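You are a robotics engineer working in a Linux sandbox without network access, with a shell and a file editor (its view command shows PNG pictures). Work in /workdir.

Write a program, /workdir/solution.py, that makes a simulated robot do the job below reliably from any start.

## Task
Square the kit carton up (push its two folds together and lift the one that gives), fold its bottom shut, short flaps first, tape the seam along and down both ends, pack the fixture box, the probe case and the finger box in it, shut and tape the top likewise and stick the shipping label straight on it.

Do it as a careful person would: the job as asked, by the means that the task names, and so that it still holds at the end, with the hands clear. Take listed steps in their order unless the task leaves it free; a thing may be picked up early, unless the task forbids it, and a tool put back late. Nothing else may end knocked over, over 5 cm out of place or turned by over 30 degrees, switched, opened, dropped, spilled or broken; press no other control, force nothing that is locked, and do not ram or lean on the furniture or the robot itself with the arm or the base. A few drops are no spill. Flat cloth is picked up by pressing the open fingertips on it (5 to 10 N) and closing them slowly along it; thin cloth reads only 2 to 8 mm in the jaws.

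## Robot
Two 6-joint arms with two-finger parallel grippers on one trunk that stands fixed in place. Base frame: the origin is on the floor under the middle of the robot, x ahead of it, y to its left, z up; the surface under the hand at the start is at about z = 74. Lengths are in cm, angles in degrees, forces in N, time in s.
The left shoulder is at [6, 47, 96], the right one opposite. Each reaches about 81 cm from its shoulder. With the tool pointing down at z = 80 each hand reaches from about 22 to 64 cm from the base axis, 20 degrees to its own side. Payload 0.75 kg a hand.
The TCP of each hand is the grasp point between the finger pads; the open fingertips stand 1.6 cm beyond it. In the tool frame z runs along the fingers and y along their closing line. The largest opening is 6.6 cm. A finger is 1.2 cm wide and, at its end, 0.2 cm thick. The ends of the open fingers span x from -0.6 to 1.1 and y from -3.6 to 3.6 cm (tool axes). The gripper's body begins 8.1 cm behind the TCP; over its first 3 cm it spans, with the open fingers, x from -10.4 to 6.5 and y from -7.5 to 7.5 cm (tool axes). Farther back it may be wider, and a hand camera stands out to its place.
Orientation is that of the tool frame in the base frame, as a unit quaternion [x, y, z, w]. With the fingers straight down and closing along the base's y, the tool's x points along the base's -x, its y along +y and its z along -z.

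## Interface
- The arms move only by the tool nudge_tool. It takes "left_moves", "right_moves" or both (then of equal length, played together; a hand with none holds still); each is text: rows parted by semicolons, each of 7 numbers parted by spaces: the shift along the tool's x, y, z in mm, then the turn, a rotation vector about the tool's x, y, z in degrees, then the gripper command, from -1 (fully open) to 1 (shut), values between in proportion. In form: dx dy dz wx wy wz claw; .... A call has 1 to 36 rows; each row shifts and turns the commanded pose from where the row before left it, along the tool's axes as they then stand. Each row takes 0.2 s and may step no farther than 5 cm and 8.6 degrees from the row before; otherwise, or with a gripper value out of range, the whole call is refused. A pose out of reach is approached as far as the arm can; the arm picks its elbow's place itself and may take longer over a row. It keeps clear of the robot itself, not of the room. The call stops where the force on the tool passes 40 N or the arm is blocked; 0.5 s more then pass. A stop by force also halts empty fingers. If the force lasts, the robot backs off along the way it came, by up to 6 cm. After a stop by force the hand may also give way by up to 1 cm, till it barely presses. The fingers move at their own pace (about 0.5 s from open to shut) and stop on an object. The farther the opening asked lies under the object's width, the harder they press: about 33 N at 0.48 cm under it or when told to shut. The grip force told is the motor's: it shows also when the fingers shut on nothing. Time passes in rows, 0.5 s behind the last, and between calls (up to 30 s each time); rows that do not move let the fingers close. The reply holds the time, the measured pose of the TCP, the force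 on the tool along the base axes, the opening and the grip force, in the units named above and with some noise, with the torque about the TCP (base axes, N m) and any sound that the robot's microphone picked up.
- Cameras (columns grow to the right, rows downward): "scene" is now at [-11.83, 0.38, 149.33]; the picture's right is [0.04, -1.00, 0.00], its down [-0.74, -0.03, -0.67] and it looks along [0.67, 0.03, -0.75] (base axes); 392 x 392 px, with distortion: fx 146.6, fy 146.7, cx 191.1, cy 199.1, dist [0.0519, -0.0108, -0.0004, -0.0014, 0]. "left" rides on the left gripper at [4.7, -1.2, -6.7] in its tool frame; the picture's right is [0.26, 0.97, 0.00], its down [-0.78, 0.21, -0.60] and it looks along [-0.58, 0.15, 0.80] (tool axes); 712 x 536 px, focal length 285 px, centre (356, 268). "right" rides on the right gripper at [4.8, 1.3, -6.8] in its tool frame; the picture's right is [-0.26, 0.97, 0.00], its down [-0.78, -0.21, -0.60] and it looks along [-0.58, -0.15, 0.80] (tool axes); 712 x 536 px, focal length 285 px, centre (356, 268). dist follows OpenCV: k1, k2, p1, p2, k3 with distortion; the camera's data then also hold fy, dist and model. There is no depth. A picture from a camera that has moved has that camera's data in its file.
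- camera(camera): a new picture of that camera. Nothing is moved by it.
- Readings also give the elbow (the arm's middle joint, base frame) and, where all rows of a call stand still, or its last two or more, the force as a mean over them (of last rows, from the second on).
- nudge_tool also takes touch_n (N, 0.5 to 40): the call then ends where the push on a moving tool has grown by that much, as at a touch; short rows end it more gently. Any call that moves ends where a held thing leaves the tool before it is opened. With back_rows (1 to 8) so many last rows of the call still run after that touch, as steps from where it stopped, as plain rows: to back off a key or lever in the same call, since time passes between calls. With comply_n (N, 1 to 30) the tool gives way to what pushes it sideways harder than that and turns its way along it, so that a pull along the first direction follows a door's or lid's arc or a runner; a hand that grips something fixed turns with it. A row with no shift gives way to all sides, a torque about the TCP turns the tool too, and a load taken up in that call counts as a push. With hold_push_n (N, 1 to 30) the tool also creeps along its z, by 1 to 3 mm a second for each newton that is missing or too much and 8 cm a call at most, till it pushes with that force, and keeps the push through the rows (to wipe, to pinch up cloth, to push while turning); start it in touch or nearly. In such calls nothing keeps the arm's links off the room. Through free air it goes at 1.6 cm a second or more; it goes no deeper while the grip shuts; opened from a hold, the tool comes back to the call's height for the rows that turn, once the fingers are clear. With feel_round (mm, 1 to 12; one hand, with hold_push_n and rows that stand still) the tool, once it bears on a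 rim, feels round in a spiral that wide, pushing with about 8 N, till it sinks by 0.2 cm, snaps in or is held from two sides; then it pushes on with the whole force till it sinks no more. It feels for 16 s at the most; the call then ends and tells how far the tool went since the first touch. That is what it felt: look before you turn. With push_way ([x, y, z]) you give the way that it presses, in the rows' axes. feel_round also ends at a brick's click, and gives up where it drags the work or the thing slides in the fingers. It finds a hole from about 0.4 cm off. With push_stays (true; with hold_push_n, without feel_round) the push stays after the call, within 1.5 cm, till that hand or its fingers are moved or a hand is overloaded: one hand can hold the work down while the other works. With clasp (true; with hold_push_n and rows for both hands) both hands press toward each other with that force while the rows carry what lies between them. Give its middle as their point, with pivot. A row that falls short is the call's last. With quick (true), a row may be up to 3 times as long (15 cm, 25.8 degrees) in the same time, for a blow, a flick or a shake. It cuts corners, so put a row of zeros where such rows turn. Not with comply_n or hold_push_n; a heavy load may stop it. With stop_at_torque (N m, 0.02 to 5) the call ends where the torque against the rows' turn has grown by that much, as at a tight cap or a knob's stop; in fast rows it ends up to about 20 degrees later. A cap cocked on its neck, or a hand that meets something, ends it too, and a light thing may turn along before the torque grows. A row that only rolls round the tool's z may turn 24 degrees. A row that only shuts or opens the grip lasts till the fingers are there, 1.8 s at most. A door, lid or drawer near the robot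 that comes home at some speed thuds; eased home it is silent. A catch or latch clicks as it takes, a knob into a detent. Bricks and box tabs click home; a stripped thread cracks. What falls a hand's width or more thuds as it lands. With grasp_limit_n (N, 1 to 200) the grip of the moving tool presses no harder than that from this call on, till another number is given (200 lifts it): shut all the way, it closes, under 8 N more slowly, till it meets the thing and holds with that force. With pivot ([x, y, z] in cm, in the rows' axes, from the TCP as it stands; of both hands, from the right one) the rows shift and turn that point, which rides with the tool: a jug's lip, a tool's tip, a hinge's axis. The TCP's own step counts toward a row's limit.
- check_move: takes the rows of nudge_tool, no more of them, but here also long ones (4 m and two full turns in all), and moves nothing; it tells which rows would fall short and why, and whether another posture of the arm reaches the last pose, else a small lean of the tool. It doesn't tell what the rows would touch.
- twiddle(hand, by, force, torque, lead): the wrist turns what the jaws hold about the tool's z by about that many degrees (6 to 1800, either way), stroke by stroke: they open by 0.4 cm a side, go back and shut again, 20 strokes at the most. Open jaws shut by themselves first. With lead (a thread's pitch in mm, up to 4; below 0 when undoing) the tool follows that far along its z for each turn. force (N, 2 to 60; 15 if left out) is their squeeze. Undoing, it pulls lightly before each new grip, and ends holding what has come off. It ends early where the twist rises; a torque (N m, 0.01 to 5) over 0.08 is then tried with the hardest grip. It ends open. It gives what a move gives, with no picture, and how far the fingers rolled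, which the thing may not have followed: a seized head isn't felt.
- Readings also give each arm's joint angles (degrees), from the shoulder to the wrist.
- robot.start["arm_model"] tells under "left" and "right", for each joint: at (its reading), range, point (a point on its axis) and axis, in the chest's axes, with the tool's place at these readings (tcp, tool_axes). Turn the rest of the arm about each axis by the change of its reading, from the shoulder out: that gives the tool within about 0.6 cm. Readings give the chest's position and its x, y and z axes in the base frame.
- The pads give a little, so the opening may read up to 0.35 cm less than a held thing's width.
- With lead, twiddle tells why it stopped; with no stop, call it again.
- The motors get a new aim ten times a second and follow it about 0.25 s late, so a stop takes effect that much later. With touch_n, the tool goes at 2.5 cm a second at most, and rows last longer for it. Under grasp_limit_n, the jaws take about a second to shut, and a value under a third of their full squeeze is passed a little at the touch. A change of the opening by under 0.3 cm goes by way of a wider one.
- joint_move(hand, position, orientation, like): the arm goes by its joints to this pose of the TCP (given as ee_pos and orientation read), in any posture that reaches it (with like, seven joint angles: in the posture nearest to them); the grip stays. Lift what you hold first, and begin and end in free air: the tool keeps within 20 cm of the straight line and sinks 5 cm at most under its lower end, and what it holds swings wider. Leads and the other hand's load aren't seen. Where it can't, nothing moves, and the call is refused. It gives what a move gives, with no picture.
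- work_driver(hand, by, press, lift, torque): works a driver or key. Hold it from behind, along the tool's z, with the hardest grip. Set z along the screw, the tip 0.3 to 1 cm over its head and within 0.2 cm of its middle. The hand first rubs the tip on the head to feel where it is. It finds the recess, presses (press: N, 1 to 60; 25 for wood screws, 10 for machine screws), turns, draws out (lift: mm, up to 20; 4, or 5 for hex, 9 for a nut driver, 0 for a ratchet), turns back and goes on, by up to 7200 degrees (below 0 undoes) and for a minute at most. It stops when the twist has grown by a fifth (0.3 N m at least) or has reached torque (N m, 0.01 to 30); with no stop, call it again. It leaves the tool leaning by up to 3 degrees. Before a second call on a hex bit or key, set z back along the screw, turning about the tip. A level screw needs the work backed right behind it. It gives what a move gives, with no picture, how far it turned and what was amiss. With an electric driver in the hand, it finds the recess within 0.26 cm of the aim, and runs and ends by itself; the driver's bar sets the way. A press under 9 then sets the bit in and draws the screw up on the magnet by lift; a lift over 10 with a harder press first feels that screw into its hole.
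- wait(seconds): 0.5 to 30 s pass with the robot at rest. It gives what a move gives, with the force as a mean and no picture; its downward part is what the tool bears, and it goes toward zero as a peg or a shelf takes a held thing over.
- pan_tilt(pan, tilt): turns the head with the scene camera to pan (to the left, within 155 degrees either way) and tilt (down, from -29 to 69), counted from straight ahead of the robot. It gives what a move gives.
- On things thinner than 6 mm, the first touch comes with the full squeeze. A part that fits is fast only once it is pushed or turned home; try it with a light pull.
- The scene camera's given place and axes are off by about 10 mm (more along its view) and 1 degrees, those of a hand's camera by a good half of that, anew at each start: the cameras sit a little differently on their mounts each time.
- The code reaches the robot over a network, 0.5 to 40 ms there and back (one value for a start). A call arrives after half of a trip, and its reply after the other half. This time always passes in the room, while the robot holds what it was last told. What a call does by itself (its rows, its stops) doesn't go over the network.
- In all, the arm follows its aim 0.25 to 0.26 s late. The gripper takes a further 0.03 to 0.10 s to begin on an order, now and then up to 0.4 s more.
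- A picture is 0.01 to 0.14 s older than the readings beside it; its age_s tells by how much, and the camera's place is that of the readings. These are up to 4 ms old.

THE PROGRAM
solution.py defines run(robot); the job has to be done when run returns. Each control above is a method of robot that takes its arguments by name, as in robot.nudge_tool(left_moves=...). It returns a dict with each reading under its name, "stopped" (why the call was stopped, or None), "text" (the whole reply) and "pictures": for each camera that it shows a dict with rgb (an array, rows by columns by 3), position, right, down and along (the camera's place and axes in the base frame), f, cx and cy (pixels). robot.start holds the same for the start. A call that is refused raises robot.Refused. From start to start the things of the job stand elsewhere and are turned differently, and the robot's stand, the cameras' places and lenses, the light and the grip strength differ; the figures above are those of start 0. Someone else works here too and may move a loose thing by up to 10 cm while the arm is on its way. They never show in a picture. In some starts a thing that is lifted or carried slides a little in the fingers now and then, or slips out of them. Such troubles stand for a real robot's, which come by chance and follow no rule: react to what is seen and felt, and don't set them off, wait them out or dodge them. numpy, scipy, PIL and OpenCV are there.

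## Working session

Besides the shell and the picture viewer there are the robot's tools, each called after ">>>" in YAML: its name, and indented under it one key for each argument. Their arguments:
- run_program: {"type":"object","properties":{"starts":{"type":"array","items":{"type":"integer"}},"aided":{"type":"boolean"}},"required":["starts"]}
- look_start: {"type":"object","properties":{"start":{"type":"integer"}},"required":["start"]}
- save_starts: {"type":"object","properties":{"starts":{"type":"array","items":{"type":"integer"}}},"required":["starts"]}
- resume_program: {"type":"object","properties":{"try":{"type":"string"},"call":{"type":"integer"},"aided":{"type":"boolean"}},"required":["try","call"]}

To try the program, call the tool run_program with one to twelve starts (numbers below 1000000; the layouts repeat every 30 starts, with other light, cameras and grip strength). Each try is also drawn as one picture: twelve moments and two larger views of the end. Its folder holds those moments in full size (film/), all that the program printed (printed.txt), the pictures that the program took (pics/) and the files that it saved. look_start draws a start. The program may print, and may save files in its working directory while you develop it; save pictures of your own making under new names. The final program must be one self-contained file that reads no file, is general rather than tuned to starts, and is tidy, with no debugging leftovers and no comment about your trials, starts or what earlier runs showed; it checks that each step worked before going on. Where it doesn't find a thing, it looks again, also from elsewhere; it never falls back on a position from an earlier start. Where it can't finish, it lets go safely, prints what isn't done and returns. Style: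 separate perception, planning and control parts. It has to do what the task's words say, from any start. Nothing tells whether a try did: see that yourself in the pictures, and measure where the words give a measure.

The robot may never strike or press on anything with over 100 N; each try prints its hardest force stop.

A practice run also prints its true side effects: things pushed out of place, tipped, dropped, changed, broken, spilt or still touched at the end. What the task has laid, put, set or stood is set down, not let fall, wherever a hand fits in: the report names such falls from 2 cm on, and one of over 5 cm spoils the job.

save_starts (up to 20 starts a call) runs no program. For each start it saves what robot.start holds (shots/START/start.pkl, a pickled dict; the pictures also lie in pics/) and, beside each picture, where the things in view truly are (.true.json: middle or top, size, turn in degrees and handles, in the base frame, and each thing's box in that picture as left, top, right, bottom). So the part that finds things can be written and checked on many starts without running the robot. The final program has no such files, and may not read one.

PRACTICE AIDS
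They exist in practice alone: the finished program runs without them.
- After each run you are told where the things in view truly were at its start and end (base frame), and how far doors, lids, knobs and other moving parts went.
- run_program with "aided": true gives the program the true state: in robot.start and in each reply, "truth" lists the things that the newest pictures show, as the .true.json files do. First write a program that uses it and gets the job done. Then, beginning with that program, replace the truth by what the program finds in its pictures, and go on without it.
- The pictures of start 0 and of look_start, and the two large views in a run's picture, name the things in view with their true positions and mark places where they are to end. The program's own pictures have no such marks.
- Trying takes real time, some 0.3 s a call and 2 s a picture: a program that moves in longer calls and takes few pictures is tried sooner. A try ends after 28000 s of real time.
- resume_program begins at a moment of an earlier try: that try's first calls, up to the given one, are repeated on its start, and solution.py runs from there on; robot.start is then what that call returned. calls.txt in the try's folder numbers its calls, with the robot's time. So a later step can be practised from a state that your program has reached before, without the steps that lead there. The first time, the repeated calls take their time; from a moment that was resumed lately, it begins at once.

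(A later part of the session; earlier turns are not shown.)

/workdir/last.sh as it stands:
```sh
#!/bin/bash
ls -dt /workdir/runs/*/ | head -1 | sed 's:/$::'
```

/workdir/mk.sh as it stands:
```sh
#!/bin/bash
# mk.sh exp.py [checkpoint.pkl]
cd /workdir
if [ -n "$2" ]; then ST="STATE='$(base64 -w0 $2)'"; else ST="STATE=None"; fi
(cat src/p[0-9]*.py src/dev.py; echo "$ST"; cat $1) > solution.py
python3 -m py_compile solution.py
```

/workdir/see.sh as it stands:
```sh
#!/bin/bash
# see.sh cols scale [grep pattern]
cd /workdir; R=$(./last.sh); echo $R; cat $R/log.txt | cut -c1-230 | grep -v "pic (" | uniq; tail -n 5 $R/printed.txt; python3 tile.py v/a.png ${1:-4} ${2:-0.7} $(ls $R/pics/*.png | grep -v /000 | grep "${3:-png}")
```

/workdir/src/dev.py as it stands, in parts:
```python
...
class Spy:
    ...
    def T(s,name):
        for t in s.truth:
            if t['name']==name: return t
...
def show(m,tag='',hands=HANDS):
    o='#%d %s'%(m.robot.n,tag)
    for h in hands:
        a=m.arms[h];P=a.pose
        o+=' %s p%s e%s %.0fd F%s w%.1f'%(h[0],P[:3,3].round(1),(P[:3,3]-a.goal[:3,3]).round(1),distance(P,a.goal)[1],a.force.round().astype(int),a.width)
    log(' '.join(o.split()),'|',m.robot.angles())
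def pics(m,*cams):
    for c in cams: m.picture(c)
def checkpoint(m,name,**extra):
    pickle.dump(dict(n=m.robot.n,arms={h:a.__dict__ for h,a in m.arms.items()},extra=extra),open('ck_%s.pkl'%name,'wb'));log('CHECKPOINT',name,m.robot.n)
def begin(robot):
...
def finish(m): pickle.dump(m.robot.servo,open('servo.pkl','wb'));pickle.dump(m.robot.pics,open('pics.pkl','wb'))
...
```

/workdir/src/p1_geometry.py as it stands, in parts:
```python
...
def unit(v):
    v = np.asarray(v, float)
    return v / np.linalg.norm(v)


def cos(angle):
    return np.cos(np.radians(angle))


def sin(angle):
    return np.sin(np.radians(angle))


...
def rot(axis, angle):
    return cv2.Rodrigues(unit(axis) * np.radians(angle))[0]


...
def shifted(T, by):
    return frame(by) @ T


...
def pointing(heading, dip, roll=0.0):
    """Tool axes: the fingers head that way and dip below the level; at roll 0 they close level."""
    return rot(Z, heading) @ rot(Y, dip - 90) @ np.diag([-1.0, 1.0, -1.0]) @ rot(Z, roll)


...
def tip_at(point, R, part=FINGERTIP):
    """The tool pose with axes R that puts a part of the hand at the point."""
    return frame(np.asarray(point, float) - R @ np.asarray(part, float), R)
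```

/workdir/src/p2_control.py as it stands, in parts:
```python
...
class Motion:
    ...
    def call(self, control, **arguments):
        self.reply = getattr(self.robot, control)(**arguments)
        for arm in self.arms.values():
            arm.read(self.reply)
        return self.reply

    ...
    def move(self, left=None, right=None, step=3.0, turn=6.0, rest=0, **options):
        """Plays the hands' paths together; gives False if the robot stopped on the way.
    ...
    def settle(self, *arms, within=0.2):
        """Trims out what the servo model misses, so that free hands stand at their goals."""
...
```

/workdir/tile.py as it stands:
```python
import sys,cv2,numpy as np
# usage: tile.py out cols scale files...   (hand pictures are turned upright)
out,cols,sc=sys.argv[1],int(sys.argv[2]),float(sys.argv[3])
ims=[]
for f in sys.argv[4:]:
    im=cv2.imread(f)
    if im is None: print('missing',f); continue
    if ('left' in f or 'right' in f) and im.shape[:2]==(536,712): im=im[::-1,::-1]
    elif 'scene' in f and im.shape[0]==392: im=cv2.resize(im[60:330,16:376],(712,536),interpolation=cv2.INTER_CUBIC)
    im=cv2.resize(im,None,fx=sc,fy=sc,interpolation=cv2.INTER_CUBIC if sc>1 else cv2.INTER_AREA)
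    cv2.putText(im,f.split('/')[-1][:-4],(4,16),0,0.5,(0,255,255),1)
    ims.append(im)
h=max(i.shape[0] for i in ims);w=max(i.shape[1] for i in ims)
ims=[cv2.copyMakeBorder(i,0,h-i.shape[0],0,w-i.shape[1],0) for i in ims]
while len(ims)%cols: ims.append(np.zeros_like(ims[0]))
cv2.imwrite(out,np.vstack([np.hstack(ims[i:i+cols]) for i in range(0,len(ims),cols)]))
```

```bash
cd /workdir && ./see.sh 3 0.8
```

```text
/workdir/runs/017_start0
#4 above l p[48. 17.2 77.8] e[ 0. -0.1 0.1] 0d F[-7 3 2] w6.6 r p[ 48.1 -27.5 78.2] e[ 0.1 -0. 0.1] 0d F[-5 -3 2] w6.6 | lw=2.0 c[48.0, 3.5, 74.2] y-90 t0
#5 down l p[48.1 17.2 75.6] e[ 0.1 0. -0.1] 0d F[-1 3 5] w6.6 r p[ 48.1 -27.1 76.2] e[ 0.1 -0. 0.1] 0d F[-4 -2 2] w6.6 | lw=2.0 c[48.0, 3.5, 74.2] y-90 t0
#6 near l p[47.9 16.4 75.6] e[-0.1 -0.1 -0.1] 0d F[-5 13 5] w6.6 r p[ 47.9 -25.9 76.3] e[-0.1 0.6 0.1] 1d F[ -6 -11 2] w6.6 | lw=2.0 c[48.0, 3.8, 74.2] y-90 t0
#7 a2 l p[48. 16.4 75.6] e[-0. -0.1 -0.1] 0d F[-5 25 3] w6.6 r p[ 48. -25.8 76.3] e[0. 0.7 0.2] 1d F[ -9 -26 2] w6.6 | lw=2.2 c[48.1, 3.8, 74.2] y-90 t0
#8 a6 l p[48.1 16.4 75.6] e[ 0.1 -0.2 -0.1] 0d F[-10 27 2] w6.6 r p[ 48.2 -25.8 77.2] e[ 0.2 0.6 -0. ] 1d F[ 2 -21 -4] w6.6 | lw=4.9 c[48.2, 3.8, 74.2] y-90 t0
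#9 a12 l p[48.2 16.3 75.6] e[ 0.2 -0.3 -0.1] 1d F[ 0 13 0] w6.6 r p[ 48.1 -25.7 78.8] e[ 0.1 0.5 -0. ] 1d F[ -1 -15 -4] w6.6 | lw=10.2 c[48.3, 3.6, 74.2] y-90 t0
#10 a20 l p[48.1 16.3 75.6] e[ 0.1 -0.3 -0.1] 0d F[0 7 0] w6.6 r p[ 48. -25.4 80.8] e[-0. 0.2 -0.2] 0d F[-1 -8 -4] w6.6 | lw=14.2 c[48.1, 3.6, 74.4] y-90 t1
#11 a30 l p[48.1 15.2 75.7] e[ 0.1 0.3 -0.1] 0d F[-7 10 1] w6.6 r p[ 48.1 -26.3 83.3] e[ 0.1 -0.2 -0.2] 0d F[ 0 -6 -4] w6.6 | lw=11.7 c[48.1, 2.5, 75.5] y-90 t6
#12 a45 l p[48.6 13.8 75.7] e[ 0.6 1.1 -0.2] 1d F[2 6 1] w6.6 r p[ 48.3 -27.3 86.6] e[ 0.3 -1.2 -0.1] 1d F[-1 -8 -3] w6.6 | lw=10.9 c[48.5, 0.9, 76.6] y-91 t10
#13 a60 l p[48.3 11.2 75.7] e[ 0.3 1. -0.2] 1d F[-1 4 1] w6.6 r p[ 48.1 -25.8 88.9] e[ 0.1 -0.5 -0.2] 1d F[ 1 -4 -4] w6.6 | lw=50.0 c[48.3, -2.1, 74.5] y-90 t1
#14 a75 l p[48.8 9.7 75.6] e[ 0.8 1.3 -0.1] 1d F[-7 10 3] w6.6 r p[ 48.6 -24.2 90.9] e[ 0.6 -1. 0.4] 1d F[-5 -9 6] w6.6 | lw=64.0 c[48.7, -3.7, 74.5] y-91 t1
#15 a90 l p[49.8 9. 75.6] e[ 1.8 2.5 -0.2] 2d F[-9 18 4] w6.6 r p[ 49. -21.9 92.2] e[ 1. -1. 1.4] 2d F[-4 -8 14] w6.6 | lw=75.8 c[49.5, -4.6, 74.5] y-92 t2
CHECKPOINT b 15
#17 back l p[49.2 8.1 75.6] e[ 1.2 1.6 -0.1] 1d F[-6 13 3] w6.6 r p[ 48.7 -23.9 91.8] e[ 0.7 -1.1 1.1] 2d F[ 7 -1 9] w6.6 | lw=71.4 c[49.0, -5.4, 74.5] y-91 t2
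#18 back l p[48.5 7.2 75.7] e[ 0.5 0.8 -0.1] 1d F[-5 10 2] w6.6 r p[ 48.3 -26.5 91. ] e[ 0.3 -0.7 0.2] 1d F[8 0 3] w6.6 | lw=64.6 c[48.6, -6.1, 74.5] y-90 t2
#19 back l p[47.8 6.2 75.9] e[-0.2 -0.3 0.1] 0d F[-5 5 2] w6.6 r p[ 47.9 -28.8 90.6] e[-0.1 0. -0.1] 0d F[8 4 0] w6.6 | ft=0.6 lw=24.8 rb=1.3 c[48.0, -7.4, 74.3] y-91 t1
```

View /workdir/runs/017_start0/film.png

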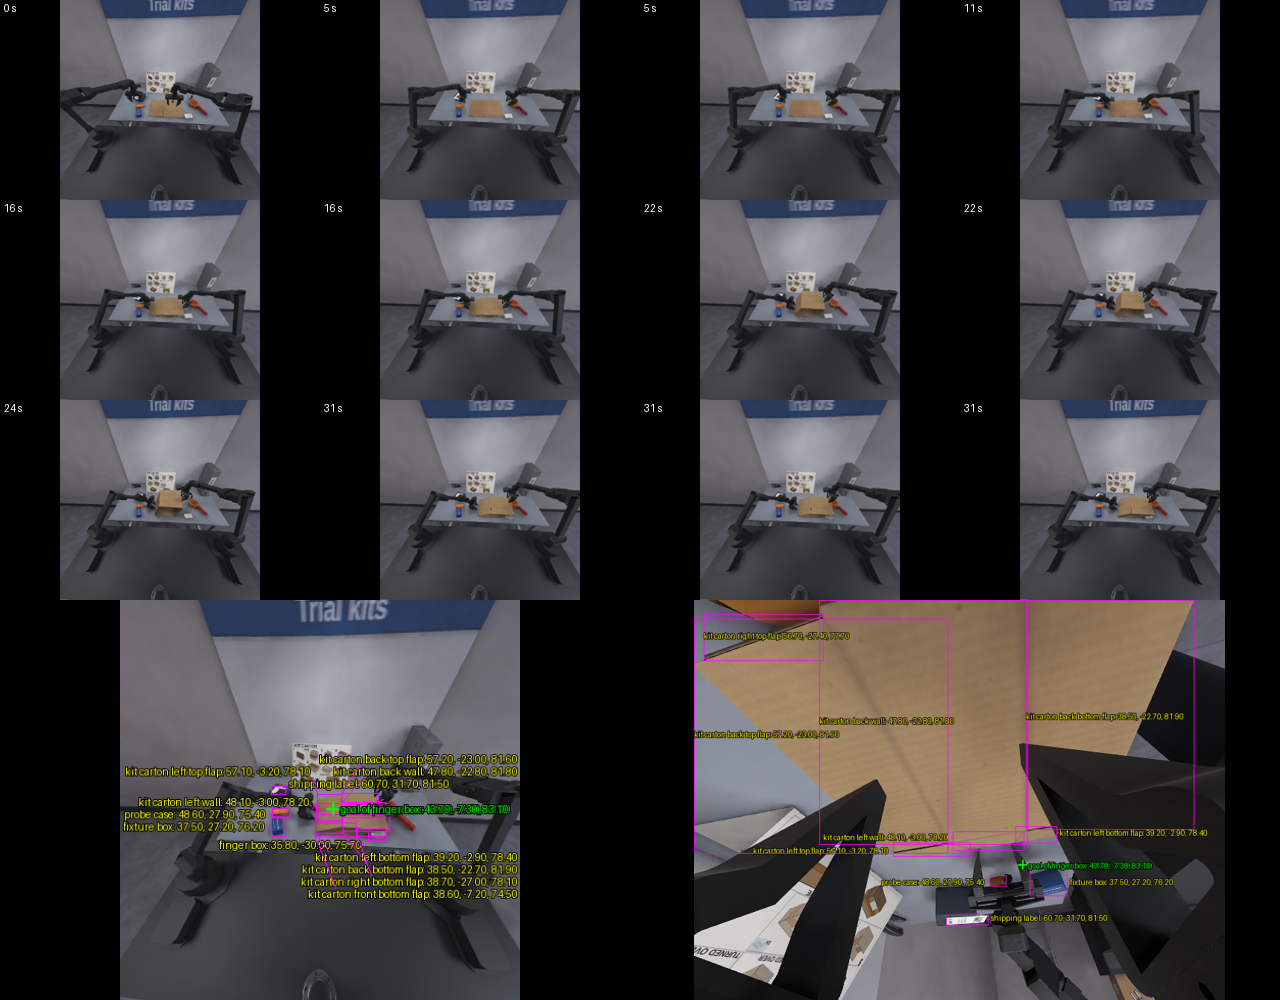

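```bash
cd /workdir && cat > src/e4.py <<'E'
def run(robot):
    m=begin(robot);L,R=m.left,m.right
    A0=np.array([48,15.5,74.35]);TL=[.6,0,1.6];TR=[-.75,0,1.1]
    def hands(a,f,slide=0,dl=74,lift=0):
        A=A0-slide*Y;C=A+rot(X,-lift)@[0,-24-17*cos(a),17*sin(a)];u=unit(C-A)
        RL=pointing(-90,dl);RR=pointing(90,np.interp(a,[20,90],[78,92]))
        l=tip_at(A+[0,1.2*sin(dl)+np.interp(a,[0,90],[0,.35]),np.interp(a,[0,20,40],[-.35,-.35,-.1])],RL,TL)
        r=tip_at(C+[0,0,.3],RR,TR)
        return (l,f*u*[1,1,0]-np.interp(a,[0,20,40],[4,3,0])*Z),(r,-f*u)
    (l,_),(r,_)=hands(2,0)
    m.move(shifted(l,[0,.8,2]),shifted(r,[0,-1,2]),step=1.5);m.settle(L,R);show(m,'above')
    m.move((shifted(l,[0,.6,0]),-3*Z),shifted(r,[0,-.6,0]),step=.5);show(m,'down')
    m.move(*hands(2,10),step=.3);show(m,'near')
    for a,f in ((2,22),(6,22),(12,20),(20,16),(30,12),(45,7)):
        ok=m.move(*hands(a,f),step=.3 if a<25 else .8,turn=3);show(m,'a%d'%a)
    m.move(*hands(45,4,0,74,2),step=.8,turn=3);show(m,'float')
    m.move(*hands(50,4,11,40,2),step=.8,turn=3);show(m,'slid')
    for a,f in ((65,3),(80,3),(90,3),(97,3)):
        ok=m.move(*hands(a,f,11,38,1),step=.8,turn=3);show(m,'a%d'%a)
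    checkpoint(m,'b')
    pics(m,'scene')
    for k in range(4):
        m.move(L.goal,shifted(R.goal,[0,-2,1]),step=.3);show(m,'back')
    pics(m,'right','left')
    finish(m)
E
./mk.sh src/e4.py runs/013_start0/ck_a.pkl
```

```text
(no output)
```

>>> resume_program:
  try: "013_start0"
  call: 3
  aided: true

```text
start 0: the program ran to its end; ended at 39 s after 22 calls; force stops 0; side effects: none; picture: runs/018_start0/film.png
truly, at the start (base frame, cm): kit carton middle [48.0, 3.5, 74.2], turned -90.0 degrees; fixture box middle [37.5, 27.2, 76.2], turned -162.0 degrees; kit carton inside top [43.5, 3.5, 82.8], turned -90.0 degrees; probe case middle [48.6, 27.9, 75.4], turned -80.0 degrees; finger box middle [35.8, -29.9, 75.7], turned -81.0 degrees; shipping label middle [60.7, 31.7, 81.5], turned -107.0 degrees; kit carton back bottom flap middle [38.6, -13.5, 75.2], turned to 0.0 degrees (shut 90.0, open 0.0); kit carton back wall middle [48.0, -13.5, 75.2], turned to 178.0 degrees (shut 90.0, open 0.0); kit carton front bottom flap middle [38.6, 3.5, 74.2], turned to 0.0 degrees (shut 90.0, open 0.0); kit carton left bottom flap middle [39.0, 7.0, 74.9], turned to 0.0 degrees (shut 90.0, open 0.0); kit carton left wall middle [48.0, 7.0, 74.9], turned to 2.0 degrees (shut 90.0, open 0.0); kit carton back top flap middle [57.4, -13.5, 75.2], turned to 0.0 degrees (shut 90.0, open 0.0); label feeder middle [63.2, 30.9, 77.7], turned -107.0 degrees; kit carton left top flap middle [57.0, 7.0, 74.9], turned to 0.0 degrees (shut 90.0, open 0.0); kit carton front top flap middle [57.4, 3.5, 74.2], turned to 0.0 degrees (shut 90.0, open 0.0); red tape gun middle [51.6, -42.4, 76.9], turned 26.0 degrees
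truly, at the end (base frame, cm): kit carton middle [47.8, -7.5, 74.2], turned -90.0 degrees; fixture box middle [37.5, 27.2, 76.2], turned -162.0 degrees; kit carton inside top [43.3, -7.5, 82.8], turned -90.0 degrees; probe case middle [48.6, 27.9, 75.4], turned -80.0 degrees; finger box middle [35.8, -29.9, 75.7], turned -81.0 degrees; shipping label middle [60.7, 31.7, 81.5], turned -107.0 degrees; kit carton left wall middle [47.8, -2.8, 78.8], turned to 30.1 degrees (shut 90.0, open 0.0); kit carton left bottom flap middle [38.8, -2.8, 78.8], turned to 0.0 degrees (shut 90.0, open 0.0); kit carton left top flap middle [56.8, -2.8, 78.8], turned to 0.0 degrees (shut 90.0, open 0.0); kit carton back wall middle [47.8, -22.2, 83.1], turned to 149.9 degrees (shut 90.0, open 0.0); kit carton front bottom flap middle [38.4, -7.5, 74.2], turned to 0.2 degrees (shut 90.0, open 0.0); kit carton front top flap middle [57.2, -7.5, 74.2], turned to 0.1 degrees (shut 90.0, open 0.0); kit carton back top flap middle [57.2, -22.2, 83.1], turned to 0.0 degrees (shut 90.0, open 0.0); kit carton back bottom flap middle [38.4, -22.2, 83.1], turned to 0.0 degrees (shut 90.0, open 0.0); kit carton right wall middle [47.8, -27.0, 78.5], turned to 30.1 degrees (shut 90.0, open 0.0); kit carton right top flap middle [56.8, -27.0, 78.5], turned to -0.0 degrees (shut 90.0, open 0.0)
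truly, parts that move: kit carton back bottom flap turns from 90 (shut) to 0 (open) degrees: 0 at the start, 0 to 0 on the way, 0 at the end; kit carton back wall turns from 90 (shut) to 0 (open) degrees: 178 at the start, 82.6 to 178 on the way, 149.9 at the end; kit carton front bottom flap turns from 90 (shut) to 0 (open) degrees: 0 at the start, 0 to 0.2 on the way, 0.2 at the end; kit carton left bottom flap turns from 90 (shut) to 0 (open) degrees: 0 at the start, 0 to 0 on the way, 0 at the end; kit carton left wall turns from 90 (shut) to 0 (open) degrees: 2 at the start, 2 to 97.4 on the way, 30.1 at the end; kit carton back top flap turns from 90 (shut) to 0 (open) degrees: 0 at the start, 0 to 0 on the way, 0 at the end; kit carton left top flap turns from 90 (shut) to 0 (open) degrees: 0 at the start, 0 to 0 on the way, 0 at the end; kit carton front top flap turns from 90 (shut) to 0 (open) degrees: 0 at the start, 0 to 0.1 on the way, 0.1 at the end
```

```bash
cd /workdir && ./see.sh 3 0.8
```

```text
/workdir/runs/018_start0
#4 above l p[48. 17.2 77.8] e[ 0. -0.1 0.1] 0d F[-7 3 2] w6.6 r p[ 48.1 -27.5 78.2] e[ 0.1 -0. 0.1] 0d F[-5 -3 2] w6.6 | lw=2.0 c[48.0, 3.5, 74.2] y-90 t0
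#5 down l p[48.1 17.2 75.6] e[ 0.1 0. -0.1] 0d F[-1 3 5] w6.6 r p[ 48.2 -27.1 76.3] e[ 0.2 -0. 0.1] 1d F[-4 -2 2] w6.6 | lw=2.0 c[48.0, 3.5, 74.2] y-90 t0
#6 near l p[47.8 16.4 75.6] e[-0.2 -0.1 -0.1] 1d F[-7 15 5] w6.6 r p[ 47.9 -25.9 76.3] e[-0.1 0.6 0.1] 0d F[ -7 -12 2] w6.6 | lw=2.0 c[47.9, 3.7, 74.2] y-90 t0
#7 a2 l p[48. 16.4 75.6] e[-0. -0.2 -0.1] 0d F[-5 24 3] w6.6 r p[ 48.1 -25.8 76.3] e[0.1 0.6 0.2] 1d F[ -6 -24 2] w6.6 | lw=2.1 c[48.1, 3.7, 74.2] y-90 t0
#8 a6 l p[48. 16.3 75.6] e[ 0. -0.2 -0.1] 0d F[-7 25 2] w6.6 r p[ 48.2 -25.8 77.3] e[ 0.2 0.6 -0. ] 1d F[ 2 -21 -5] w6.6 | lw=5.2 c[48.1, 3.7, 74.2] y-90 t0
#9 a12 l p[48.1 16.3 75.6] e[ 0.1 -0.3 -0.1] 1d F[-4 21 1] w6.6 r p[ 48.2 -25.6 79.2] e[0.2 0.5 0.1] 1d F[ -1 -20 -2] w6.6 | lw=11.6 c[48.1, 3.6, 74.2] y-90 t0
#10 a20 l p[48.1 16.2 75.6] e[ 0.1 -0.4 -0.1] 1d F[ 0 15 1] w6.6 r p[ 48.1 -25.1 81.4] e[0.1 0.4 0. ] 1d F[ -1 -14 -1] w6.6 | lw=19.2 c[48.1, 3.5, 74.2] y-90 t0
#11 a30 l p[48. 16.3 75.6] e[ 0. -0.3 -0.2] 1d F[ 9 5 -2] w6.6 r p[ 48.1 -23.8 84.2] e[0.1 0.4 0.1] 1d F[ 0 -10 -1] w6.6 | lw=29.8 c[48.1, 3.5, 74.2] y-90 t0
#12 a45 l p[47.8 16.4 75.6] e[-0.2 -0.3 -0.3] 0d F[ 6 1 -6] w6.6 r p[ 47.9 -20.9 87.9] e[-0.1 0.5 0.2] 1d F[-4 -8 0] w6.6 | lw=45.1 c[47.9, 3.6, 74.2] y-90 t0
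#13 float l p[47.7 16.5 75.7] e[-0.3 -0.2 -0.3] 0d F[ 9 -4 -6] w6.6 r p[ 47.9 -20.5 88.8] e[-0.1 0.4 -0.1] 0d F[-1 -4 -2] w6.6 | lw=44.7 c[47.7, 3.7, 74.5] y-90 t2
#14 slid l p[47.9 6.1 75.8] e[-0.1 -0.2 0.1] 0d F[-7 6 2] w6.6 r p[ 47.9 -30.5 89.5] e[-0.1 0.3 -0.4] 0d F[ 7 0 -1] w6.6 | lw=51.9 c[48.0, -7.4, 74.8] y-90 t1
#15 a65 l p[47.8 6.3 75.7] e[-0.2 -0.1 -0. ] 0d F[1 0 0] w6.6 r p[ 48. -27.3 91.5] e[-0. -0.1 -0.2] 0d F[-6 -5 -2] w6.6 | lw=63.8 c[47.7, -7.2, 74.7] y-91 t1
#16 a80 l p[47.8 6.3 75.6] e[-0.2 -0.1 -0.1] 0d F[3 0 0] w6.6 r p[ 48.1 -22.8 92.8] e[ 0.1 0.1 -0.2] 0d F[-8 -7 -1] w6.6 | lw=79.9 c[47.7, -7.2, 74.6] y-90 t1
#17 a90 l p[47.8 6.3 75.6] e[-0.2 -0.1 -0.1] 0d F[ 4 -2 -1] w6.6 r p[ 47.9 -19.9 93. ] e[-0.1 0. -0.2] 0d F[-7 -6 -2] w6.6 | lw=90.2 c[47.7, -7.2, 74.6] y-91 t2
#18 a97 l p[47.8 6.4 75.6] e[-0.2 -0.1 -0.1] 1d F[ 1 -1 1] w6.6 r p[ 47.9 -17.8 92.9] e[-0.1 0. -0.2] 0d F[-6 -7 -2] w6.6 | lw=97.4 c[47.6, -7.2, 74.6] y-91 t2
CHECKPOINT b 18
#20 back l p[47.7 6.4 75.6] e[-0.3 -0.1 -0.2] 0d F[-2 -1 3] w6.6 r p[ 48.1 -20. 93.7] e[ 0.1 -0.2 -0.3] 1d F[8 5 0] w6.6 | lw=88.0 c[47.7, -7.3, 74.9] y-90 t0
#21 back l p[47.7 6.4 75.6] e[-0.3 -0.1 -0.2] 1d F[-2 0 2] w6.6 r p[ 47.9 -22.2 94.7] e[-0.1 -0.3 -0.3] 0d F[8 6 0] w6.6 | lw=77.8 c[47.7, -7.2, 75.4] y-90 t3
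#22 back l p[47.7 6.4 75.6] e[-0.3 -0.1 -0.2] 1d F[-2 0 2] w6.6 r p[ 47.9 -23.9 95.8] e[-0.1 -0.1 -0.2] 0d F[8 6 0] w6.6 | lw=30.1 c[47.8, -7.5, 74.2] y-90 t0
#23 back l p[47.7 6.4 75.6] e[-0.3 -0.1 -0.2] 1d F[-2 -1 3] w6.6 r p[ 47.9 -26. 96.7] e[-0.1 -0.1 -0.3] 0d F[8 6 0] w6.6 | lw=30.1 c[47.8, -7.5, 74.2] y-90 t0
```

```bash
cd /workdir && cat > src/e5.py <<'E'
def run(robot):
    m=begin(robot);L,R=m.left,m.right
    A0=np.array([48,15.5,74.35]);TL=[.6,0,1.6];TR=[-.75,0,1.1]
    def hands(a,f,slide=0,dl=74,lift=0):
        A=A0-slide*Y;C=A+rot(X,-lift)@[0,-24-17*cos(a),17*sin(a)];u=unit(C-A)
        RL=pointing(-90,dl);RR=pointing(90,np.interp(a,[20,90],[78,92]))
        l=tip_at(A+[0,1.2*sin(dl)+np.interp(a,[0,90],[0,.35]),np.interp(a,[0,20,40],[-.35,-.35,-.1])],RL,TL)
        r=tip_at(C+[0,0,.3],RR,TR)
        return (l,f*u*[1,1,0]-np.interp(a,[0,20,40],[4,3,0])*Z),(r,-f*u)
    for a in (104,110):
        m.move(*hands(a,3,11,38,1),step=.8,turn=3);show(m,'a%d'%a)
    for k in range(2): m.call('wait',seconds=30);show(m,'wait')
    for a in (100,90,80,70,60,50,40,30):
        m.move(*hands(a,0,11,38,0),step=.5,turn=3);show(m,'a%d'%a)
    m.move(right=shifted(R.goal,[0,-3,3]),step=.5);show(m,'off')
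    m.call('wait',seconds=20);show(m,'wait')
    finish(m)
E
./mk.sh src/e5.py runs/018_start0/ck_b.pkl
```

```text
(no output)
```

>>> resume_program:
  try: "018_start0"
  call: 18
  aided: true

```text
start 0: the program ran to its end; ended at 132 s after 14 calls; force stops 0; side effects: none; picture: runs/019_start0/film.png
truly, at the start (base frame, cm): kit carton middle [48.0, 3.5, 74.2], turned -90.0 degrees; fixture box middle [37.5, 27.2, 76.2], turned -162.0 degrees; kit carton inside top [43.5, 3.5, 82.8], turned -90.0 degrees; probe case middle [48.6, 27.9, 75.4], turned -80.0 degrees; finger box middle [35.8, -29.9, 75.7], turned -81.0 degrees; shipping label middle [60.7, 31.7, 81.5], turned -107.0 degrees; kit carton back bottom flap middle [38.6, -13.5, 75.2], turned to 0.0 degrees (shut 90.0, open 0.0); kit carton back wall middle [48.0, -13.5, 75.2], turned to 178.0 degrees (shut 90.0, open 0.0); kit carton front bottom flap middle [38.6, 3.5, 74.2], turned to 0.0 degrees (shut 90.0, open 0.0); kit carton left bottom flap middle [39.0, 7.0, 74.9], turned to 0.0 degrees (shut 90.0, open 0.0); kit carton left wall middle [48.0, 7.0, 74.9], turned to 2.0 degrees (shut 90.0, open 0.0); kit carton back top flap middle [57.4, -13.5, 75.2], turned to 0.0 degrees (shut 90.0, open 0.0); label feeder middle [63.2, 30.9, 77.7], turned -107.0 degrees; kit carton left top flap middle [57.0, 7.0, 74.9], turned to 0.0 degrees (shut 90.0, open 0.0); kit carton front top flap middle [57.4, 3.5, 74.2], turned to 0.0 degrees (shut 90.0, open 0.0); red tape gun middle [51.6, -42.4, 76.9], turned 26.0 degrees
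truly, at the end (base frame, cm): kit carton middle [47.9, -7.6, 74.2], turned -91.0 degrees; fixture box middle [37.5, 27.2, 76.2], turned -162.0 degrees; kit carton inside top [43.5, -7.6, 82.8], turned -91.0 degrees; probe case middle [48.6, 27.9, 75.4], turned -80.0 degrees; finger box middle [35.8, -29.9, 75.7], turned -81.0 degrees; shipping label middle [60.7, 31.7, 81.5], turned -107.0 degrees; kit carton left wall middle [48.0, -2.6, 79.2], turned to 33.0 degrees (shut 90.0, open 0.0); red tape gun middle [51.6, -42.4, 76.9], turned 26.0 degrees; kit carton left top flap middle [57.0, -2.7, 79.2], turned to 0.0 degrees (shut 90.0, open 0.0); kit carton left bottom flap middle [39.0, -2.6, 79.2], turned to 0.0 degrees (shut 90.0, open 0.0); kit carton right wall middle [47.7, -26.9, 78.8], turned to 33.0 degrees (shut 90.0, open 0.0); kit carton right top flap middle [56.7, -26.9, 78.8], turned to -0.0 degrees (shut 90.0, open 0.0); kit carton front bottom flap middle [38.5, -7.5, 74.2], turned to 0.7 degrees (shut 90.0, open 0.0); kit carton back wall middle [47.8, -21.9, 83.8], turned to 147.0 degrees (shut 90.0, open 0.0); kit carton right bottom flap middle [38.8, -26.8, 78.8], turned to -0.0 degrees (shut 90.0, open 0.0); kit carton back top flap middle [57.2, -22.0, 83.8], turned to 0.0 degrees (shut 90.0, open 0.0)
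truly, parts that move: kit carton back bottom flap turns from 90 (shut) to 0 (open) degrees: 0 at the start, 0 to 0 on the way, 0 at the end; kit carton back wall turns from 90 (shut) to 0 (open) degrees: 178 at the start, 69.2 to 178 on the way, 147 at the end; kit carton front bottom flap turns from 90 (shut) to 0 (open) degrees: 0 at the start, 0 to 0.7 on the way, 0.7 at the end; kit carton left bottom flap turns from 90 (shut) to 0 (open) degrees: 0 at the start, 0 to 0 on the way, 0 at the end; kit carton left wall turns from 90 (shut) to 0 (open) degrees: 2 at the start, 2 to 110.8 on the way, 33 at the end; kit carton back top flap turns from 90 (shut) to 0 (open) degrees: 0 at the start, 0 to 0 on the way, 0 at the end; kit carton left top flap turns from 90 (shut) to 0 (open) degrees: 0 at the start, 0 to 0 on the way, 0 at the end; kit carton front top flap turns from 90 (shut) to 0 (open) degrees: 0 at the start, 0 to 0 on the way, 0 at the end
```

```bash
cd /workdir && cat $(./last.sh)/log.txt
```

```text
#19 a104 l p[48. 6.7 75.6] e[ 0. 0.2 -0.1] 1d F[ 4 0 -1] w6.6 r p[ 48.2 -16.4 92.7] e[ 0.2 -0.6 0.1] 1d F[ -8 -11 2] w6.6 | lw=101.6 c[47.9, -7.0, 74.6] y-91 t2
#20 a110 l p[48.4 7.2 75.6] e[ 0.4 0.7 -0.1] 1d F[4 5 1] w6.5 r p[ 48.7 -15.7 92.5] e[ 0.7 -1.6 0.4] 1d F[ -8 -15 7] w6.6 | lw=105.7 c[48.3, -7.3, 74.7] y-91 t3
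#21 wait l p[48.5 7.5 75.6] e[ 0.5 1. -0.1] 1d F[1 7 1] w6.6 r p[ 48.8 -15.4 92.4] e[ 0.8 -1.3 0.3] 1d F[-2 -9 6] w6.6 | lw=108.4 c[48.4, -7.7, 74.8] y-91 t3
#22 wait l p[48.5 7.6 75.6] e[ 0.5 1.1 -0.1] 1d F[0 6 1] w6.6 r p[ 48.7 -15.2 92.2] e[ 0.7 -1.1 0.1] 1d F[-2 -8 4] w6.6 | lw=110.8 c[48.3, -8.1, 74.9] y-91 t3
#23 a100 l p[48.5 7.5 75.6] e[ 0.5 1. -0.1] 1d F[-6 6 5] w6.6 r p[ 48.2 -17.4 92.7] e[ 0.2 -0.1 0.2] 0d F[6 4 3] w6.6 | fb=0.7 lw=100.0 c[48.0, -8.1, 74.2] y-91 t0
#24 a90 l p[48.5 7.5 75.6] e[ 0.5 1. -0.1] 1d F[-4 5 3] w6.6 r p[ 48.2 -20.6 92.9] e[ 0.2 -0.3 0.1] 0d F[8 5 2] w6.6 | fb=0.7 lw=89.3 c[48.0, -8.1, 74.2] y-91 t0
#25 a80 l p[48. 6.8 75.6] e[-0. 0.4 -0.1] 1d F[-4 2 3] w6.6 r p[ 48.1 -23.6 92.6] e[ 0.1 -0.4 0.1] 0d F[8 4 3] w6.6 | fb=0.7 lw=79.2 c[48.0, -8.1, 74.2] y-91 t0
#26 a70 l p[48. 6.8 75.6] e[-0. 0.4 -0.1] 0d F[-5 3 3] w6.6 r p[ 48.1 -26.5 91.8] e[ 0.1 -0.4 0.1] 0d F[7 3 3] w6.6 | fb=0.7 lw=69.3 c[48.0, -8.1, 74.2] y-91 t0
#27 a60 l p[48.1 6.7 75.6] e[ 0.1 0.4 -0.1] 0d F[-7 4 4] w6.6 r p[ 48. -29.1 90.3] e[-0. -0.3 -0.1] 0d F[7 4 0] w6.6 | fb=0.7 lw=57.9 c[48.0, -7.7, 74.2] y-91 t0
#28 a50 l p[48.2 6.6 75.7] e[ 0.2 0.2 -0. ] 0d F[-6 4 4] w6.6 r p[ 47.9 -31.3 88.7] e[-0.1 -0. -0. ] 0d F[6 3 0] w6.6 | fb=0.7 lw=48.8 c[48.0, -7.6, 74.2] y-91 t0
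#29 a40 l p[48.1 6.4 75.7] e[0.1 0.1 0. ] 0d F[-6 4 3] w6.6 r p[ 47.9 -33.5 86.5] e[-0.1 -0.1 -0.1] 0d F[1 1 4] w6.6 | fb=0.7 lw=38.6 c[48.0, -7.6, 74.2] y-91 t0
#30 a30 l p[48.2 6.4 75.6] e[ 0.2 0.1 -0. ] 1d F[-5 4 5] w6.6 r p[ 47.9 -35.2 84.1] e[-0.1 -0.1 -0. ] 0d F[1 1 4] w6.6 | fb=0.7 lw=33.0 c[47.9, -7.6, 74.2] y-91 t0
#31 off l p[48.2 6.3 75.6] e[ 0.2 0.1 -0. ] 1d F[-3 5 6] w6.6 r p[ 47.9 -38.3 87. ] e[-0.1 -0.1 -0.1] 1d F[-1 1 -4] w6.6 | fb=0.7 lw=33.0 c[47.9, -7.6, 74.2] y-91 t0
#32 wait l p[48.3 6.2 75.5] e[ 0.3 -0. -0. ] 1d F[-4 3 5] w6.5 r p[ 48.3 -38.5 87.5] e[ 0.3 -0.3 0.4] 1d F[ 2 0 -2] w6.6 | fb=0.7 lw=33.0 c[47.9, -7.6, 74.2] y-91 t0
```

```bash
cd /workdir
cat > src/e5.py <<'E'
def run(robot):
    m=begin(robot);L,R=m.left,m.right
    A=np.array([47.7,4.8,74.35]);TR=[-.75,0,1.1]
    C=A+[0,-24,17.3]
    m.move(L.goal,(tip_at(C+[0,.2,.5],pointing(90,112),TR),2*Y),step=.5,turn=3);show(m,'lean')
    m.move(L.goal,(tip_at(C+[0,.2,0],pointing(90,112),TR),1*Y-10*Z),step=.5,turn=3);show(m,'press')
    m.move(left=[shifted(L.goal,[0,2,1]),shifted(L.goal,[0,4,8])],step=1);show(m,'left off')
    checkpoint(m,'c')
    c=m.robot.T('kit carton')['centre'];hinge=np.array([c[0]-4.7,c[1]+12.3,83]);L.claw=1
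    def at(a,r=6,out=0): return tip_at(hinge+rot(Z,a)@[-r,out,0],pointing(np.interp(a,[0,90,150],[-55,-10,30]),15))
    m.move(left=at(0,6,3));show(m)
    for amax in (45,90,120):
        m.move(left=[at(a) for a in range(0,amax+1,15)],step=1);show(m,'fold %d'%amax)
        if amax==90: pics(m,'scene','left')
        m.move(left=[at(a) for a in range(amax,-1,-15)]+[at(0,6,2)],step=1);show(m,'rel')
    pics(m,'scene','left')
    finish(m)
E
./mk.sh src/e5.py runs/018_start0/ck_b.pkl
```

```text
(no output)
```

>>> resume_program:
  try: "018_start0"
  call: 18
  aided: true

```text
start 0: the program ran to its end; ended at 54 s after 14 calls; force stops 0; side effects: pk carton left bottom is still touched; pk carton back is still touched; picture: runs/020_start0/film.png
truly, at the start (base frame, cm): kit carton middle [48.0, 3.5, 74.2], turned -90.0 degrees; fixture box middle [37.5, 27.2, 76.2], turned -162.0 degrees; kit carton inside top [43.5, 3.5, 82.8], turned -90.0 degrees; probe case middle [48.6, 27.9, 75.4], turned -80.0 degrees; finger box middle [35.8, -29.9, 75.7], turned -81.0 degrees; shipping label middle [60.7, 31.7, 81.5], turned -107.0 degrees; kit carton back bottom flap middle [38.6, -13.5, 75.2], turned to 0.0 degrees (shut 90.0, open 0.0); kit carton back wall middle [48.0, -13.5, 75.2], turned to 178.0 degrees (shut 90.0, open 0.0); kit carton front bottom flap middle [38.6, 3.5, 74.2], turned to 0.0 degrees (shut 90.0, open 0.0); kit carton left bottom flap middle [39.0, 7.0, 74.9], turned to 0.0 degrees (shut 90.0, open 0.0); kit carton left wall middle [48.0, 7.0, 74.9], turned to 2.0 degrees (shut 90.0, open 0.0); kit carton back top flap middle [57.4, -13.5, 75.2], turned to 0.0 degrees (shut 90.0, open 0.0); label feeder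 middle [63.2, 30.9, 77.7], turned -107.0 degrees; kit carton left top flap middle [57.0, 7.0, 74.9], turned to 0.0 degrees (shut 90.0, open 0.0); kit carton front top flap middle [57.4, 3.5, 74.2], turned to 0.0 degrees (shut 90.0, open 0.0); red tape gun middle [51.6, -42.4, 76.9], turned 26.0 degrees
truly, at the end (base frame, cm): fixture box middle [37.5, 27.2, 76.2], turned -162.0 degrees; probe case middle [48.6, 27.9, 75.4], turned -80.0 degrees; finger box middle [35.8, -29.9, 75.7], turned -81.0 degrees; shipping label middle [60.7, 31.7, 81.5], turned -107.0 degrees; kit carton left bottom flap middle [24.6, -4.1, 83.4], turned to 13.2 degrees (shut 90.0, open 0.0); kit carton left wall middle [31.0, 2.1, 83.6], turned to 75.0 degrees (shut 90.0, open 0.0); kit carton right wall middle [46.1, -17.0, 82.5], turned to 75.0 degrees (shut 90.0, open 0.0); kit carton right bottom flap middle [39.0, -22.6, 82.5], turned to -0.0 degrees (shut 90.0, open 0.0); kit carton front bottom flap middle [29.5, -11.3, 74.7], turned to -1.2 degrees (shut 90.0, open 0.0); kit carton back wall middle [40.2, -9.4, 91.3], turned to 105.0 degrees (shut 90.0, open 0.0); kit carton right top flap middle [53.1, -11.5, 82.4], turned to -0.0 degrees (shut 90.0, open 0.0); kit carton back bottom flap middle [32.8, -15.2, 91.4], turned to 0.0 degrees (shut 90.0, open 0.0); kit carton back top flap middle [47.6, -3.6, 91.2], turned to 0.0 degrees (shut 90.0, open 0.0); kit carton left top flap middle [38.1, 7.7, 83.5], turned to 0.0 degrees (shut 90.0, open 0.0); red tape gun middle [51.6, -42.4, 76.9], turned 26.0 degrees; leaflet middle [86.1, 3.3, 87.3], turned -93.0 degrees
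truly, parts that move: kit carton back bottom flap turns from 90 (shut) to 0 (open) degrees: 0 at the start, 0 to 0 on the way, 0 at the end; kit carton back wall turns from 90 (shut) to 0 (open) degrees: 178 at the start, 82.6 to 178 on the way, 105 at the end; kit carton front bottom flap turns from 90 (shut) to 0 (open) degrees: 0 at the start, -1.7 to 0.7 on the way, -1.2 at the end; kit carton left bottom flap turns from 90 (shut) to 0 (open) degrees: 0 at the start, 0 to 13.3 on the way, 13.2 at the end; kit carton left wall turns from 90 (shut) to 0 (open) degrees: 2 at the start, 2 to 97.4 on the way, 75 at the end; kit carton back top flap turns from 90 (shut) to 0 (open) degrees: 0 at the start, 0 to 0 on the way, 0 at the end; kit carton left top flap turns from 90 (shut) to 0 (open) degrees: 0 at the start, 0 to 0 on the way, 0 at the end; kit carton front top flap turns from 90 (shut) to 0 (open) degrees: 0 at the start, 0 to 0.8 on the way, 0.8 at the end
```

```bash
cd /workdir && ./see.sh 4 0.7
```

```text
/workdir/runs/020_start0
#19 lean l p[47.7 6.4 75.6] e[-0.3 -0. -0.1] 0d F[-3 0 2] w6.6 r p[ 47.6 -19.1 93.6] e[-0.1 0.2 0.2] 1d F[-8 -9 -2] w6.6 | lw=89.9 c[47.7, -7.1, 74.9] y-90 t1
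#20 press l p[47.7 6.5 75.6] e[-0.3 -0. -0.1] 1d F[-2 -1 2] w6.6 r p[ 47.6 -19.3 92.8] e[-0.1 -0. -0.1] 0d F[ 4 2 17] w6.6 | lw=90.9 c[47.5, -7.2, 74.6] y-91 t2
#21 left off l p[47.8 10.5 83.4] e[-0.2 -0. -0.4] 1d F[ 6 -3 -4] w6.6 r p[ 47.6 -19.3 92.8] e[-0.1 -0. -0.2] 0d F[ 4 1 18] w6.6 | lw=88.9 c[47.4, -7.1, 74.2] y-91 t0
CHECKPOINT c 21
#22 l p[35.5 9.5 83.4] e[-0.3 0. -0.1] 3d F[ 2 -1 2] w0.0 r p[ 47.6 -19.3 92.8] e[-0.1 -0. -0.2] 0d F[ 3 1 18] w6.6 | lw=88.8 c[47.4, -7.1, 74.2] y-91 t0
#23 fold 45 l p[24.7 -2.1 82.9] e[-12.4 -3.9 -0.5] 39d F[-2 8 4] w0.0 r p[ 48. -19.9 92.7] e[ 0.3 -0.6 -0.3] 1d F[ 5 -1 15] w6.5 | fb=0.7 lb=12.1 lw=82.3 c[40.4, -6.0, 74.2] y-61 t1
#24 rel l p[35.9 8.6 82.9] e[ 0.1 0.2 -0.5] 3d F[ 2 -3 -5] w0.0 r p[ 47.6 -19.8 91.4] e[-0.1 -0.5 -1.5] 1d F[ 3 -1 5] w6.6 | ft=0.6 lb=5.2 lw=66.8 c[47.7, -1.2, 74.2] y-91 t0
   #25 ! left hand out of reach, approached as far as the arm can: row 10 (row 10: the arm would meet the robot's body; short by 1.3 cm and 1.0 degrees)
#25 fold 90 l p[22.8 -3. 83. ] e[0. 0. 0.] 0d F[-4 11 6] w0.0 r p[ 48.6 -21.1 91.5] e[ 0.9 -1.9 -1.4] 2d F[ 6 -4 7] w6.5 | fb=-1.7 lb=9.4 lw=66.3 c[36.8, -4.2, 74.2] y-55 t1
   #28 ! left hand out of reach, approached as far as the arm can: row 2 (row 2: the arm would meet the robot's body; short by 0.4 cm and 0.0 degrees)
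#28 rel l p[22.5 -3.5 83.1] e[0. 0. 0.] 0d F[-5 14 2] w0.0 r p[ 48.6 -21.1 91.5] e[ 0.9 -1.8 -1.4] 2d F[ 6 -5 7] w6.5 | fb=-1.7 lb=9.5 lw=66.4
   #29 ! left hand out of reach, approached as far as the arm can: row 26 (row 26: the arm would meet the robot's body; short by 1.1 cm and 1.0 degrees)
#29 fold 120 l p[22.8 -4.5 84.4] e[0. 0. 0.] 0d F[-4 9 3] w0.0 r p[ 48.4 -20.8 92.1] e[ 0.7 -1.5 -0.9] 2d F[ 3 -4 10] w6.5 | fb=-1.2 lb=13.3 lw=75.0
   #30 ! left hand out of reach, approached as far as the arm can: row 1 (row 1: the arm would meet the robot's body; short by 0.9 cm and 1.0 degrees)
#30 rel l p[22.8 -4.6 84.4] e[0. 0. 0.] 0d F[-3 9 3] w0.0 r p[ 48.4 -20.8 92.1] e[ 0.7 -1.5 -0.9] 2d F[ 4 -5 10] w6.5 | fb=-1.2 lb=13.2 lw=75.0
```

```bash
cd /workdir; cat > src/e5.py <<'E'
def run(robot):
    m=begin(robot);L,R=m.left,m.right
    c=m.robot.T('kit carton')['centre'];hinge=np.array([c[0]-5.07,c[1]+6,91.5]);L.claw=1
    RL=pointing(-90,70)
    m.move(left=[tip_at([47,10,97],RL)],step=2);show(m)
    def at(a,r=5,out=0): return tip_at(hinge+rot(Y,-a)@[-r,0,out+.3+.3*sin(a)],pointing(-90,80)@rot(Z,0))
    def at(a,r=5,out=0): return tip_at(hinge+rot(Y,-a)@[-r,0,out+.3+.3*sin(a)],rot(Y,-a*.25)@pointing(-90,80))
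    m.move(left=at(0,5,2));show(m)
    for amax in (30,60,90,110):
        m.move(left=[at(a) for a in range(0,amax+1,10)],step=1);show(m,'fold %d'%amax)
        if amax==90: pics(m,'scene','left')
        m.move(left=[at(a) for a in range(amax,-1,-10)]+[at(0,5,1)],step=1);show(m,'rel')
    pics(m,'scene','left')
    finish(m)
E
./mk.sh src/e5.py runs/020_start0/ck_c.pkl
```

```text
(no output)
```

>>> resume_program:
  try: "020_start0"
  call: 21
  aided: true

```text
start 0: the program ran to its end; ended at 59 s after 14 calls; force stops 0; side effects: pk carton back is still touched; picture: runs/021_start0/film.png
truly, at the start (base frame, cm): kit carton middle [48.0, 3.5, 74.2], turned -90.0 degrees; fixture box middle [37.5, 27.2, 76.2], turned -162.0 degrees; kit carton inside top [43.5, 3.5, 82.8], turned -90.0 degrees; probe case middle [48.6, 27.9, 75.4], turned -80.0 degrees; finger box middle [35.8, -29.9, 75.7], turned -81.0 degrees; shipping label middle [60.7, 31.7, 81.5], turned -107.0 degrees; kit carton back bottom flap middle [38.6, -13.5, 75.2], turned to 0.0 degrees (shut 90.0, open 0.0); kit carton back wall middle [48.0, -13.5, 75.2], turned to 178.0 degrees (shut 90.0, open 0.0); kit carton front bottom flap middle [38.6, 3.5, 74.2], turned to 0.0 degrees (shut 90.0, open 0.0); kit carton left bottom flap middle [39.0, 7.0, 74.9], turned to 0.0 degrees (shut 90.0, open 0.0); kit carton left wall middle [48.0, 7.0, 74.9], turned to 2.0 degrees (shut 90.0, open 0.0); kit carton back top flap middle [57.4, -13.5, 75.2], turned to 0.0 degrees (shut 90.0, open 0.0); label feeder middle [63.2, 30.9, 77.7], turned -107.0 degrees; kit carton left top flap middle [57.0, 7.0, 74.9], turned to 0.0 degrees (shut 90.0, open 0.0); kit carton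 front top flap middle [57.4, 3.5, 74.2], turned to 0.0 degrees (shut 90.0, open 0.0); red tape gun middle [51.6, -42.4, 76.9], turned 26.0 degrees
truly, at the end (base frame, cm): kit carton middle [50.2, -6.5, 74.2], turned -99.0 degrees; fixture box middle [37.5, 27.2, 76.2], turned -162.0 degrees; probe case middle [48.6, 27.9, 75.4], turned -80.0 degrees; finger box middle [35.8, -29.9, 75.7], turned -81.0 degrees; shipping label middle [60.7, 31.7, 81.5], turned -107.0 degrees; kit carton back bottom flap middle [41.3, -7.1, 89.2], turned to 31.1 degrees (shut 90.0, open 0.0); kit carton right wall middle [48.2, -19.5, 82.8], turned to 83.2 degrees (shut 90.0, open 0.0); kit carton back wall middle [49.9, -8.4, 91.4], turned to 96.8 degrees (shut 90.0, open 0.0); kit carton right top flap middle [57.1, -20.9, 82.8], turned to -0.0 degrees (shut 90.0, open 0.0); kit carton right bottom flap middle [39.3, -18.2, 82.8], turned to -1.5 degrees (shut 90.0, open 0.0); kit carton left bottom flap middle [43.1, 6.0, 82.8], turned to 0.0 degrees (shut 90.0, open 0.0); kit carton back top flap middle [59.2, -9.9, 91.4], turned to 0.0 degrees (shut 90.0, open 0.0); kit carton left wall middle [52.0, 4.6, 82.8], turned to 83.2 degrees (shut 90.0, open 0.0); kit carton front bottom flap middle [41.0, -5.0, 74.2], turned to 0.3 degrees (shut 90.0, open 0.0); kit carton front top flap middle [59.5, -7.9, 74.2], turned to 0.1 degrees (shut 90.0, open 0.0); red tape gun middle [51.6, -42.4, 76.9], turned 26.0 degrees
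truly, parts that move: kit carton back bottom flap turns from 90 (shut) to 0 (open) degrees: 0 at the start, 0 to 61.7 on the way, 31.1 at the end; kit carton back wall turns from 90 (shut) to 0 (open) degrees: 178 at the start, 82.6 to 178 on the way, 96.8 at the end; kit carton front bottom flap turns from 90 (shut) to 0 (open) degrees: 0 at the start, 0 to 0.3 on the way, 0.3 at the end; kit carton left bottom flap turns from 90 (shut) to 0 (open) degrees: 0 at the start, 0 to 0 on the way, 0 at the end; kit carton left wall turns from 90 (shut) to 0 (open) degrees: 2 at the start, 2 to 97.4 on the way, 83.2 at the end; kit carton back top flap turns from 90 (shut) to 0 (open) degrees: 0 at the start, 0 to 0 on the way, 0 at the end; kit carton left top flap turns from 90 (shut) to 0 (open) degrees: 0 at the start, 0 to 0 on the way, 0 at the end; kit carton front top flap turns from 90 (shut) to 0 (open) degrees: 0 at the start, 0 to 0.1 on the way, 0.1 at the end
```

```bash
cd /workdir && ./see.sh 4 0.7
```

```text
/workdir/runs/021_start0
#22 l p[46.8 10.6 98.6] e[-0.2 0.1 0.1] 0d F[-9 6 -2] w0.0 r p[ 47.6 -19.3 92.8] e[-0.1 -0.1 -0.1] 0d F[ 3 2 18] w6.6 | lw=88.8 c[47.4, -7.1, 74.2] y-91 t0
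#23 l p[37. -0.9 95.5] e[-0.3 -0. 0.1] 0d F[-7 10 -3] w0.0 r p[ 47.6 -19.3 92.8] e[-0.1 -0.1 -0.1] 0d F[ 3 0 18] w6.6 | lw=88.8 c[47.4, -7.1, 74.2] y-91 t0
#24 fold 30 l p[37.2 -1.1 91.9] e[-0.4 -0.3 1. ] 1d F[ 2 -3 9] w0.0 r p[ 47.6 -19.7 92.8] e[-0.1 -0.4 -0.2] 1d F[ 0 -2 17] w6.6 | bb=14.0 lw=87.6 c[47.5, -7.1, 74.2] y-91 t0
#25 rel l p[37.3 -0.7 94.9] e[-0. 0.1 0.5] 0d F[-5 7 -2] w0.0 r p[ 47.6 -19.6 92.8] e[-0.1 -0.4 -0.2] 1d F[ 1 -1 18] w6.6 | bb=1.5 lw=87.7 c[47.5, -7.1, 74.2] y-91 t0
#26 fold 60 l p[38.2 -1.2 90.1] e[-0.7 -0.4 1.1] 1d F[-3 1 8] w0.0 r p[ 47.8 -20.1 92.7] e[ 0.1 -0.8 -0.2] 1d F[-2 -6 16] w6.6 | bb=39.4 lw=86.1 c[47.6, -7.1, 74.2] y-91 t0
#27 rel l p[37.3 -0.7 94.9] e[0. 0.2 0.5] 0d F[-6 9 -2] w0.0 r p[ 47.7 -20. 92.8] e[ 0. -0.7 -0.2] 1d F[-1 -3 17] w6.6 | bb=17.2 lw=86.5 c[47.6, -7.1, 74.2] y-91 t0
#28 fold 90 l p[40. -1.4 88.3] e[-1.1 -0.5 0.4] 1d F[-5 3 8] w0.0 r p[ 48.1 -20.6 92.7] e[ 0.4 -1.3 -0.3] 2d F[ 1 -5 15] w6.6 | bb=61.7 lw=84.0 rb=-5.9 c[48.2, -7.0, 74.2] y-92 t0
#31 rel l p[37.3 -0.8 94.6] e[-0. -0. 0.2] 1d F[-6 8 -2] w0.0 r p[ 48.1 -20.5 92.7] e[ 0.4 -1.2 -0.2] 2d F[ 1 -4 17] w6.6 | bb=30.0 lw=84.3 rb=-1.5 c[48.2, -7.0, 74.2] y-92 t0
#32 fold 110 l p[42. -1. 87.9] e[-0.8 -0.2 -0.1] 1d F[-5 6 6] w0.0 r p[ 48.4 -20.8 92.6] e[ 0.7 -1.5 -0.3] 3d F[ 0 -4 14] w6.6 | bb=59.0 lw=82.3 rb=-7.8 c[50.2, -6.5, 74.2] y-99 t0
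#33 rel l p[37.2 -0.8 94.7] e[-0.1 0. 0.3] 0d F[-5 8 -2] w0.0 r p[ 48.4 -20.6 92.7] e[ 0.7 -1.3 -0.3] 2d F[ 1 -3 15] w6.6 | bb=31.1 lw=83.2 rb=-1.5 c[50.2, -6.5, 74.2] y-99 t0
```

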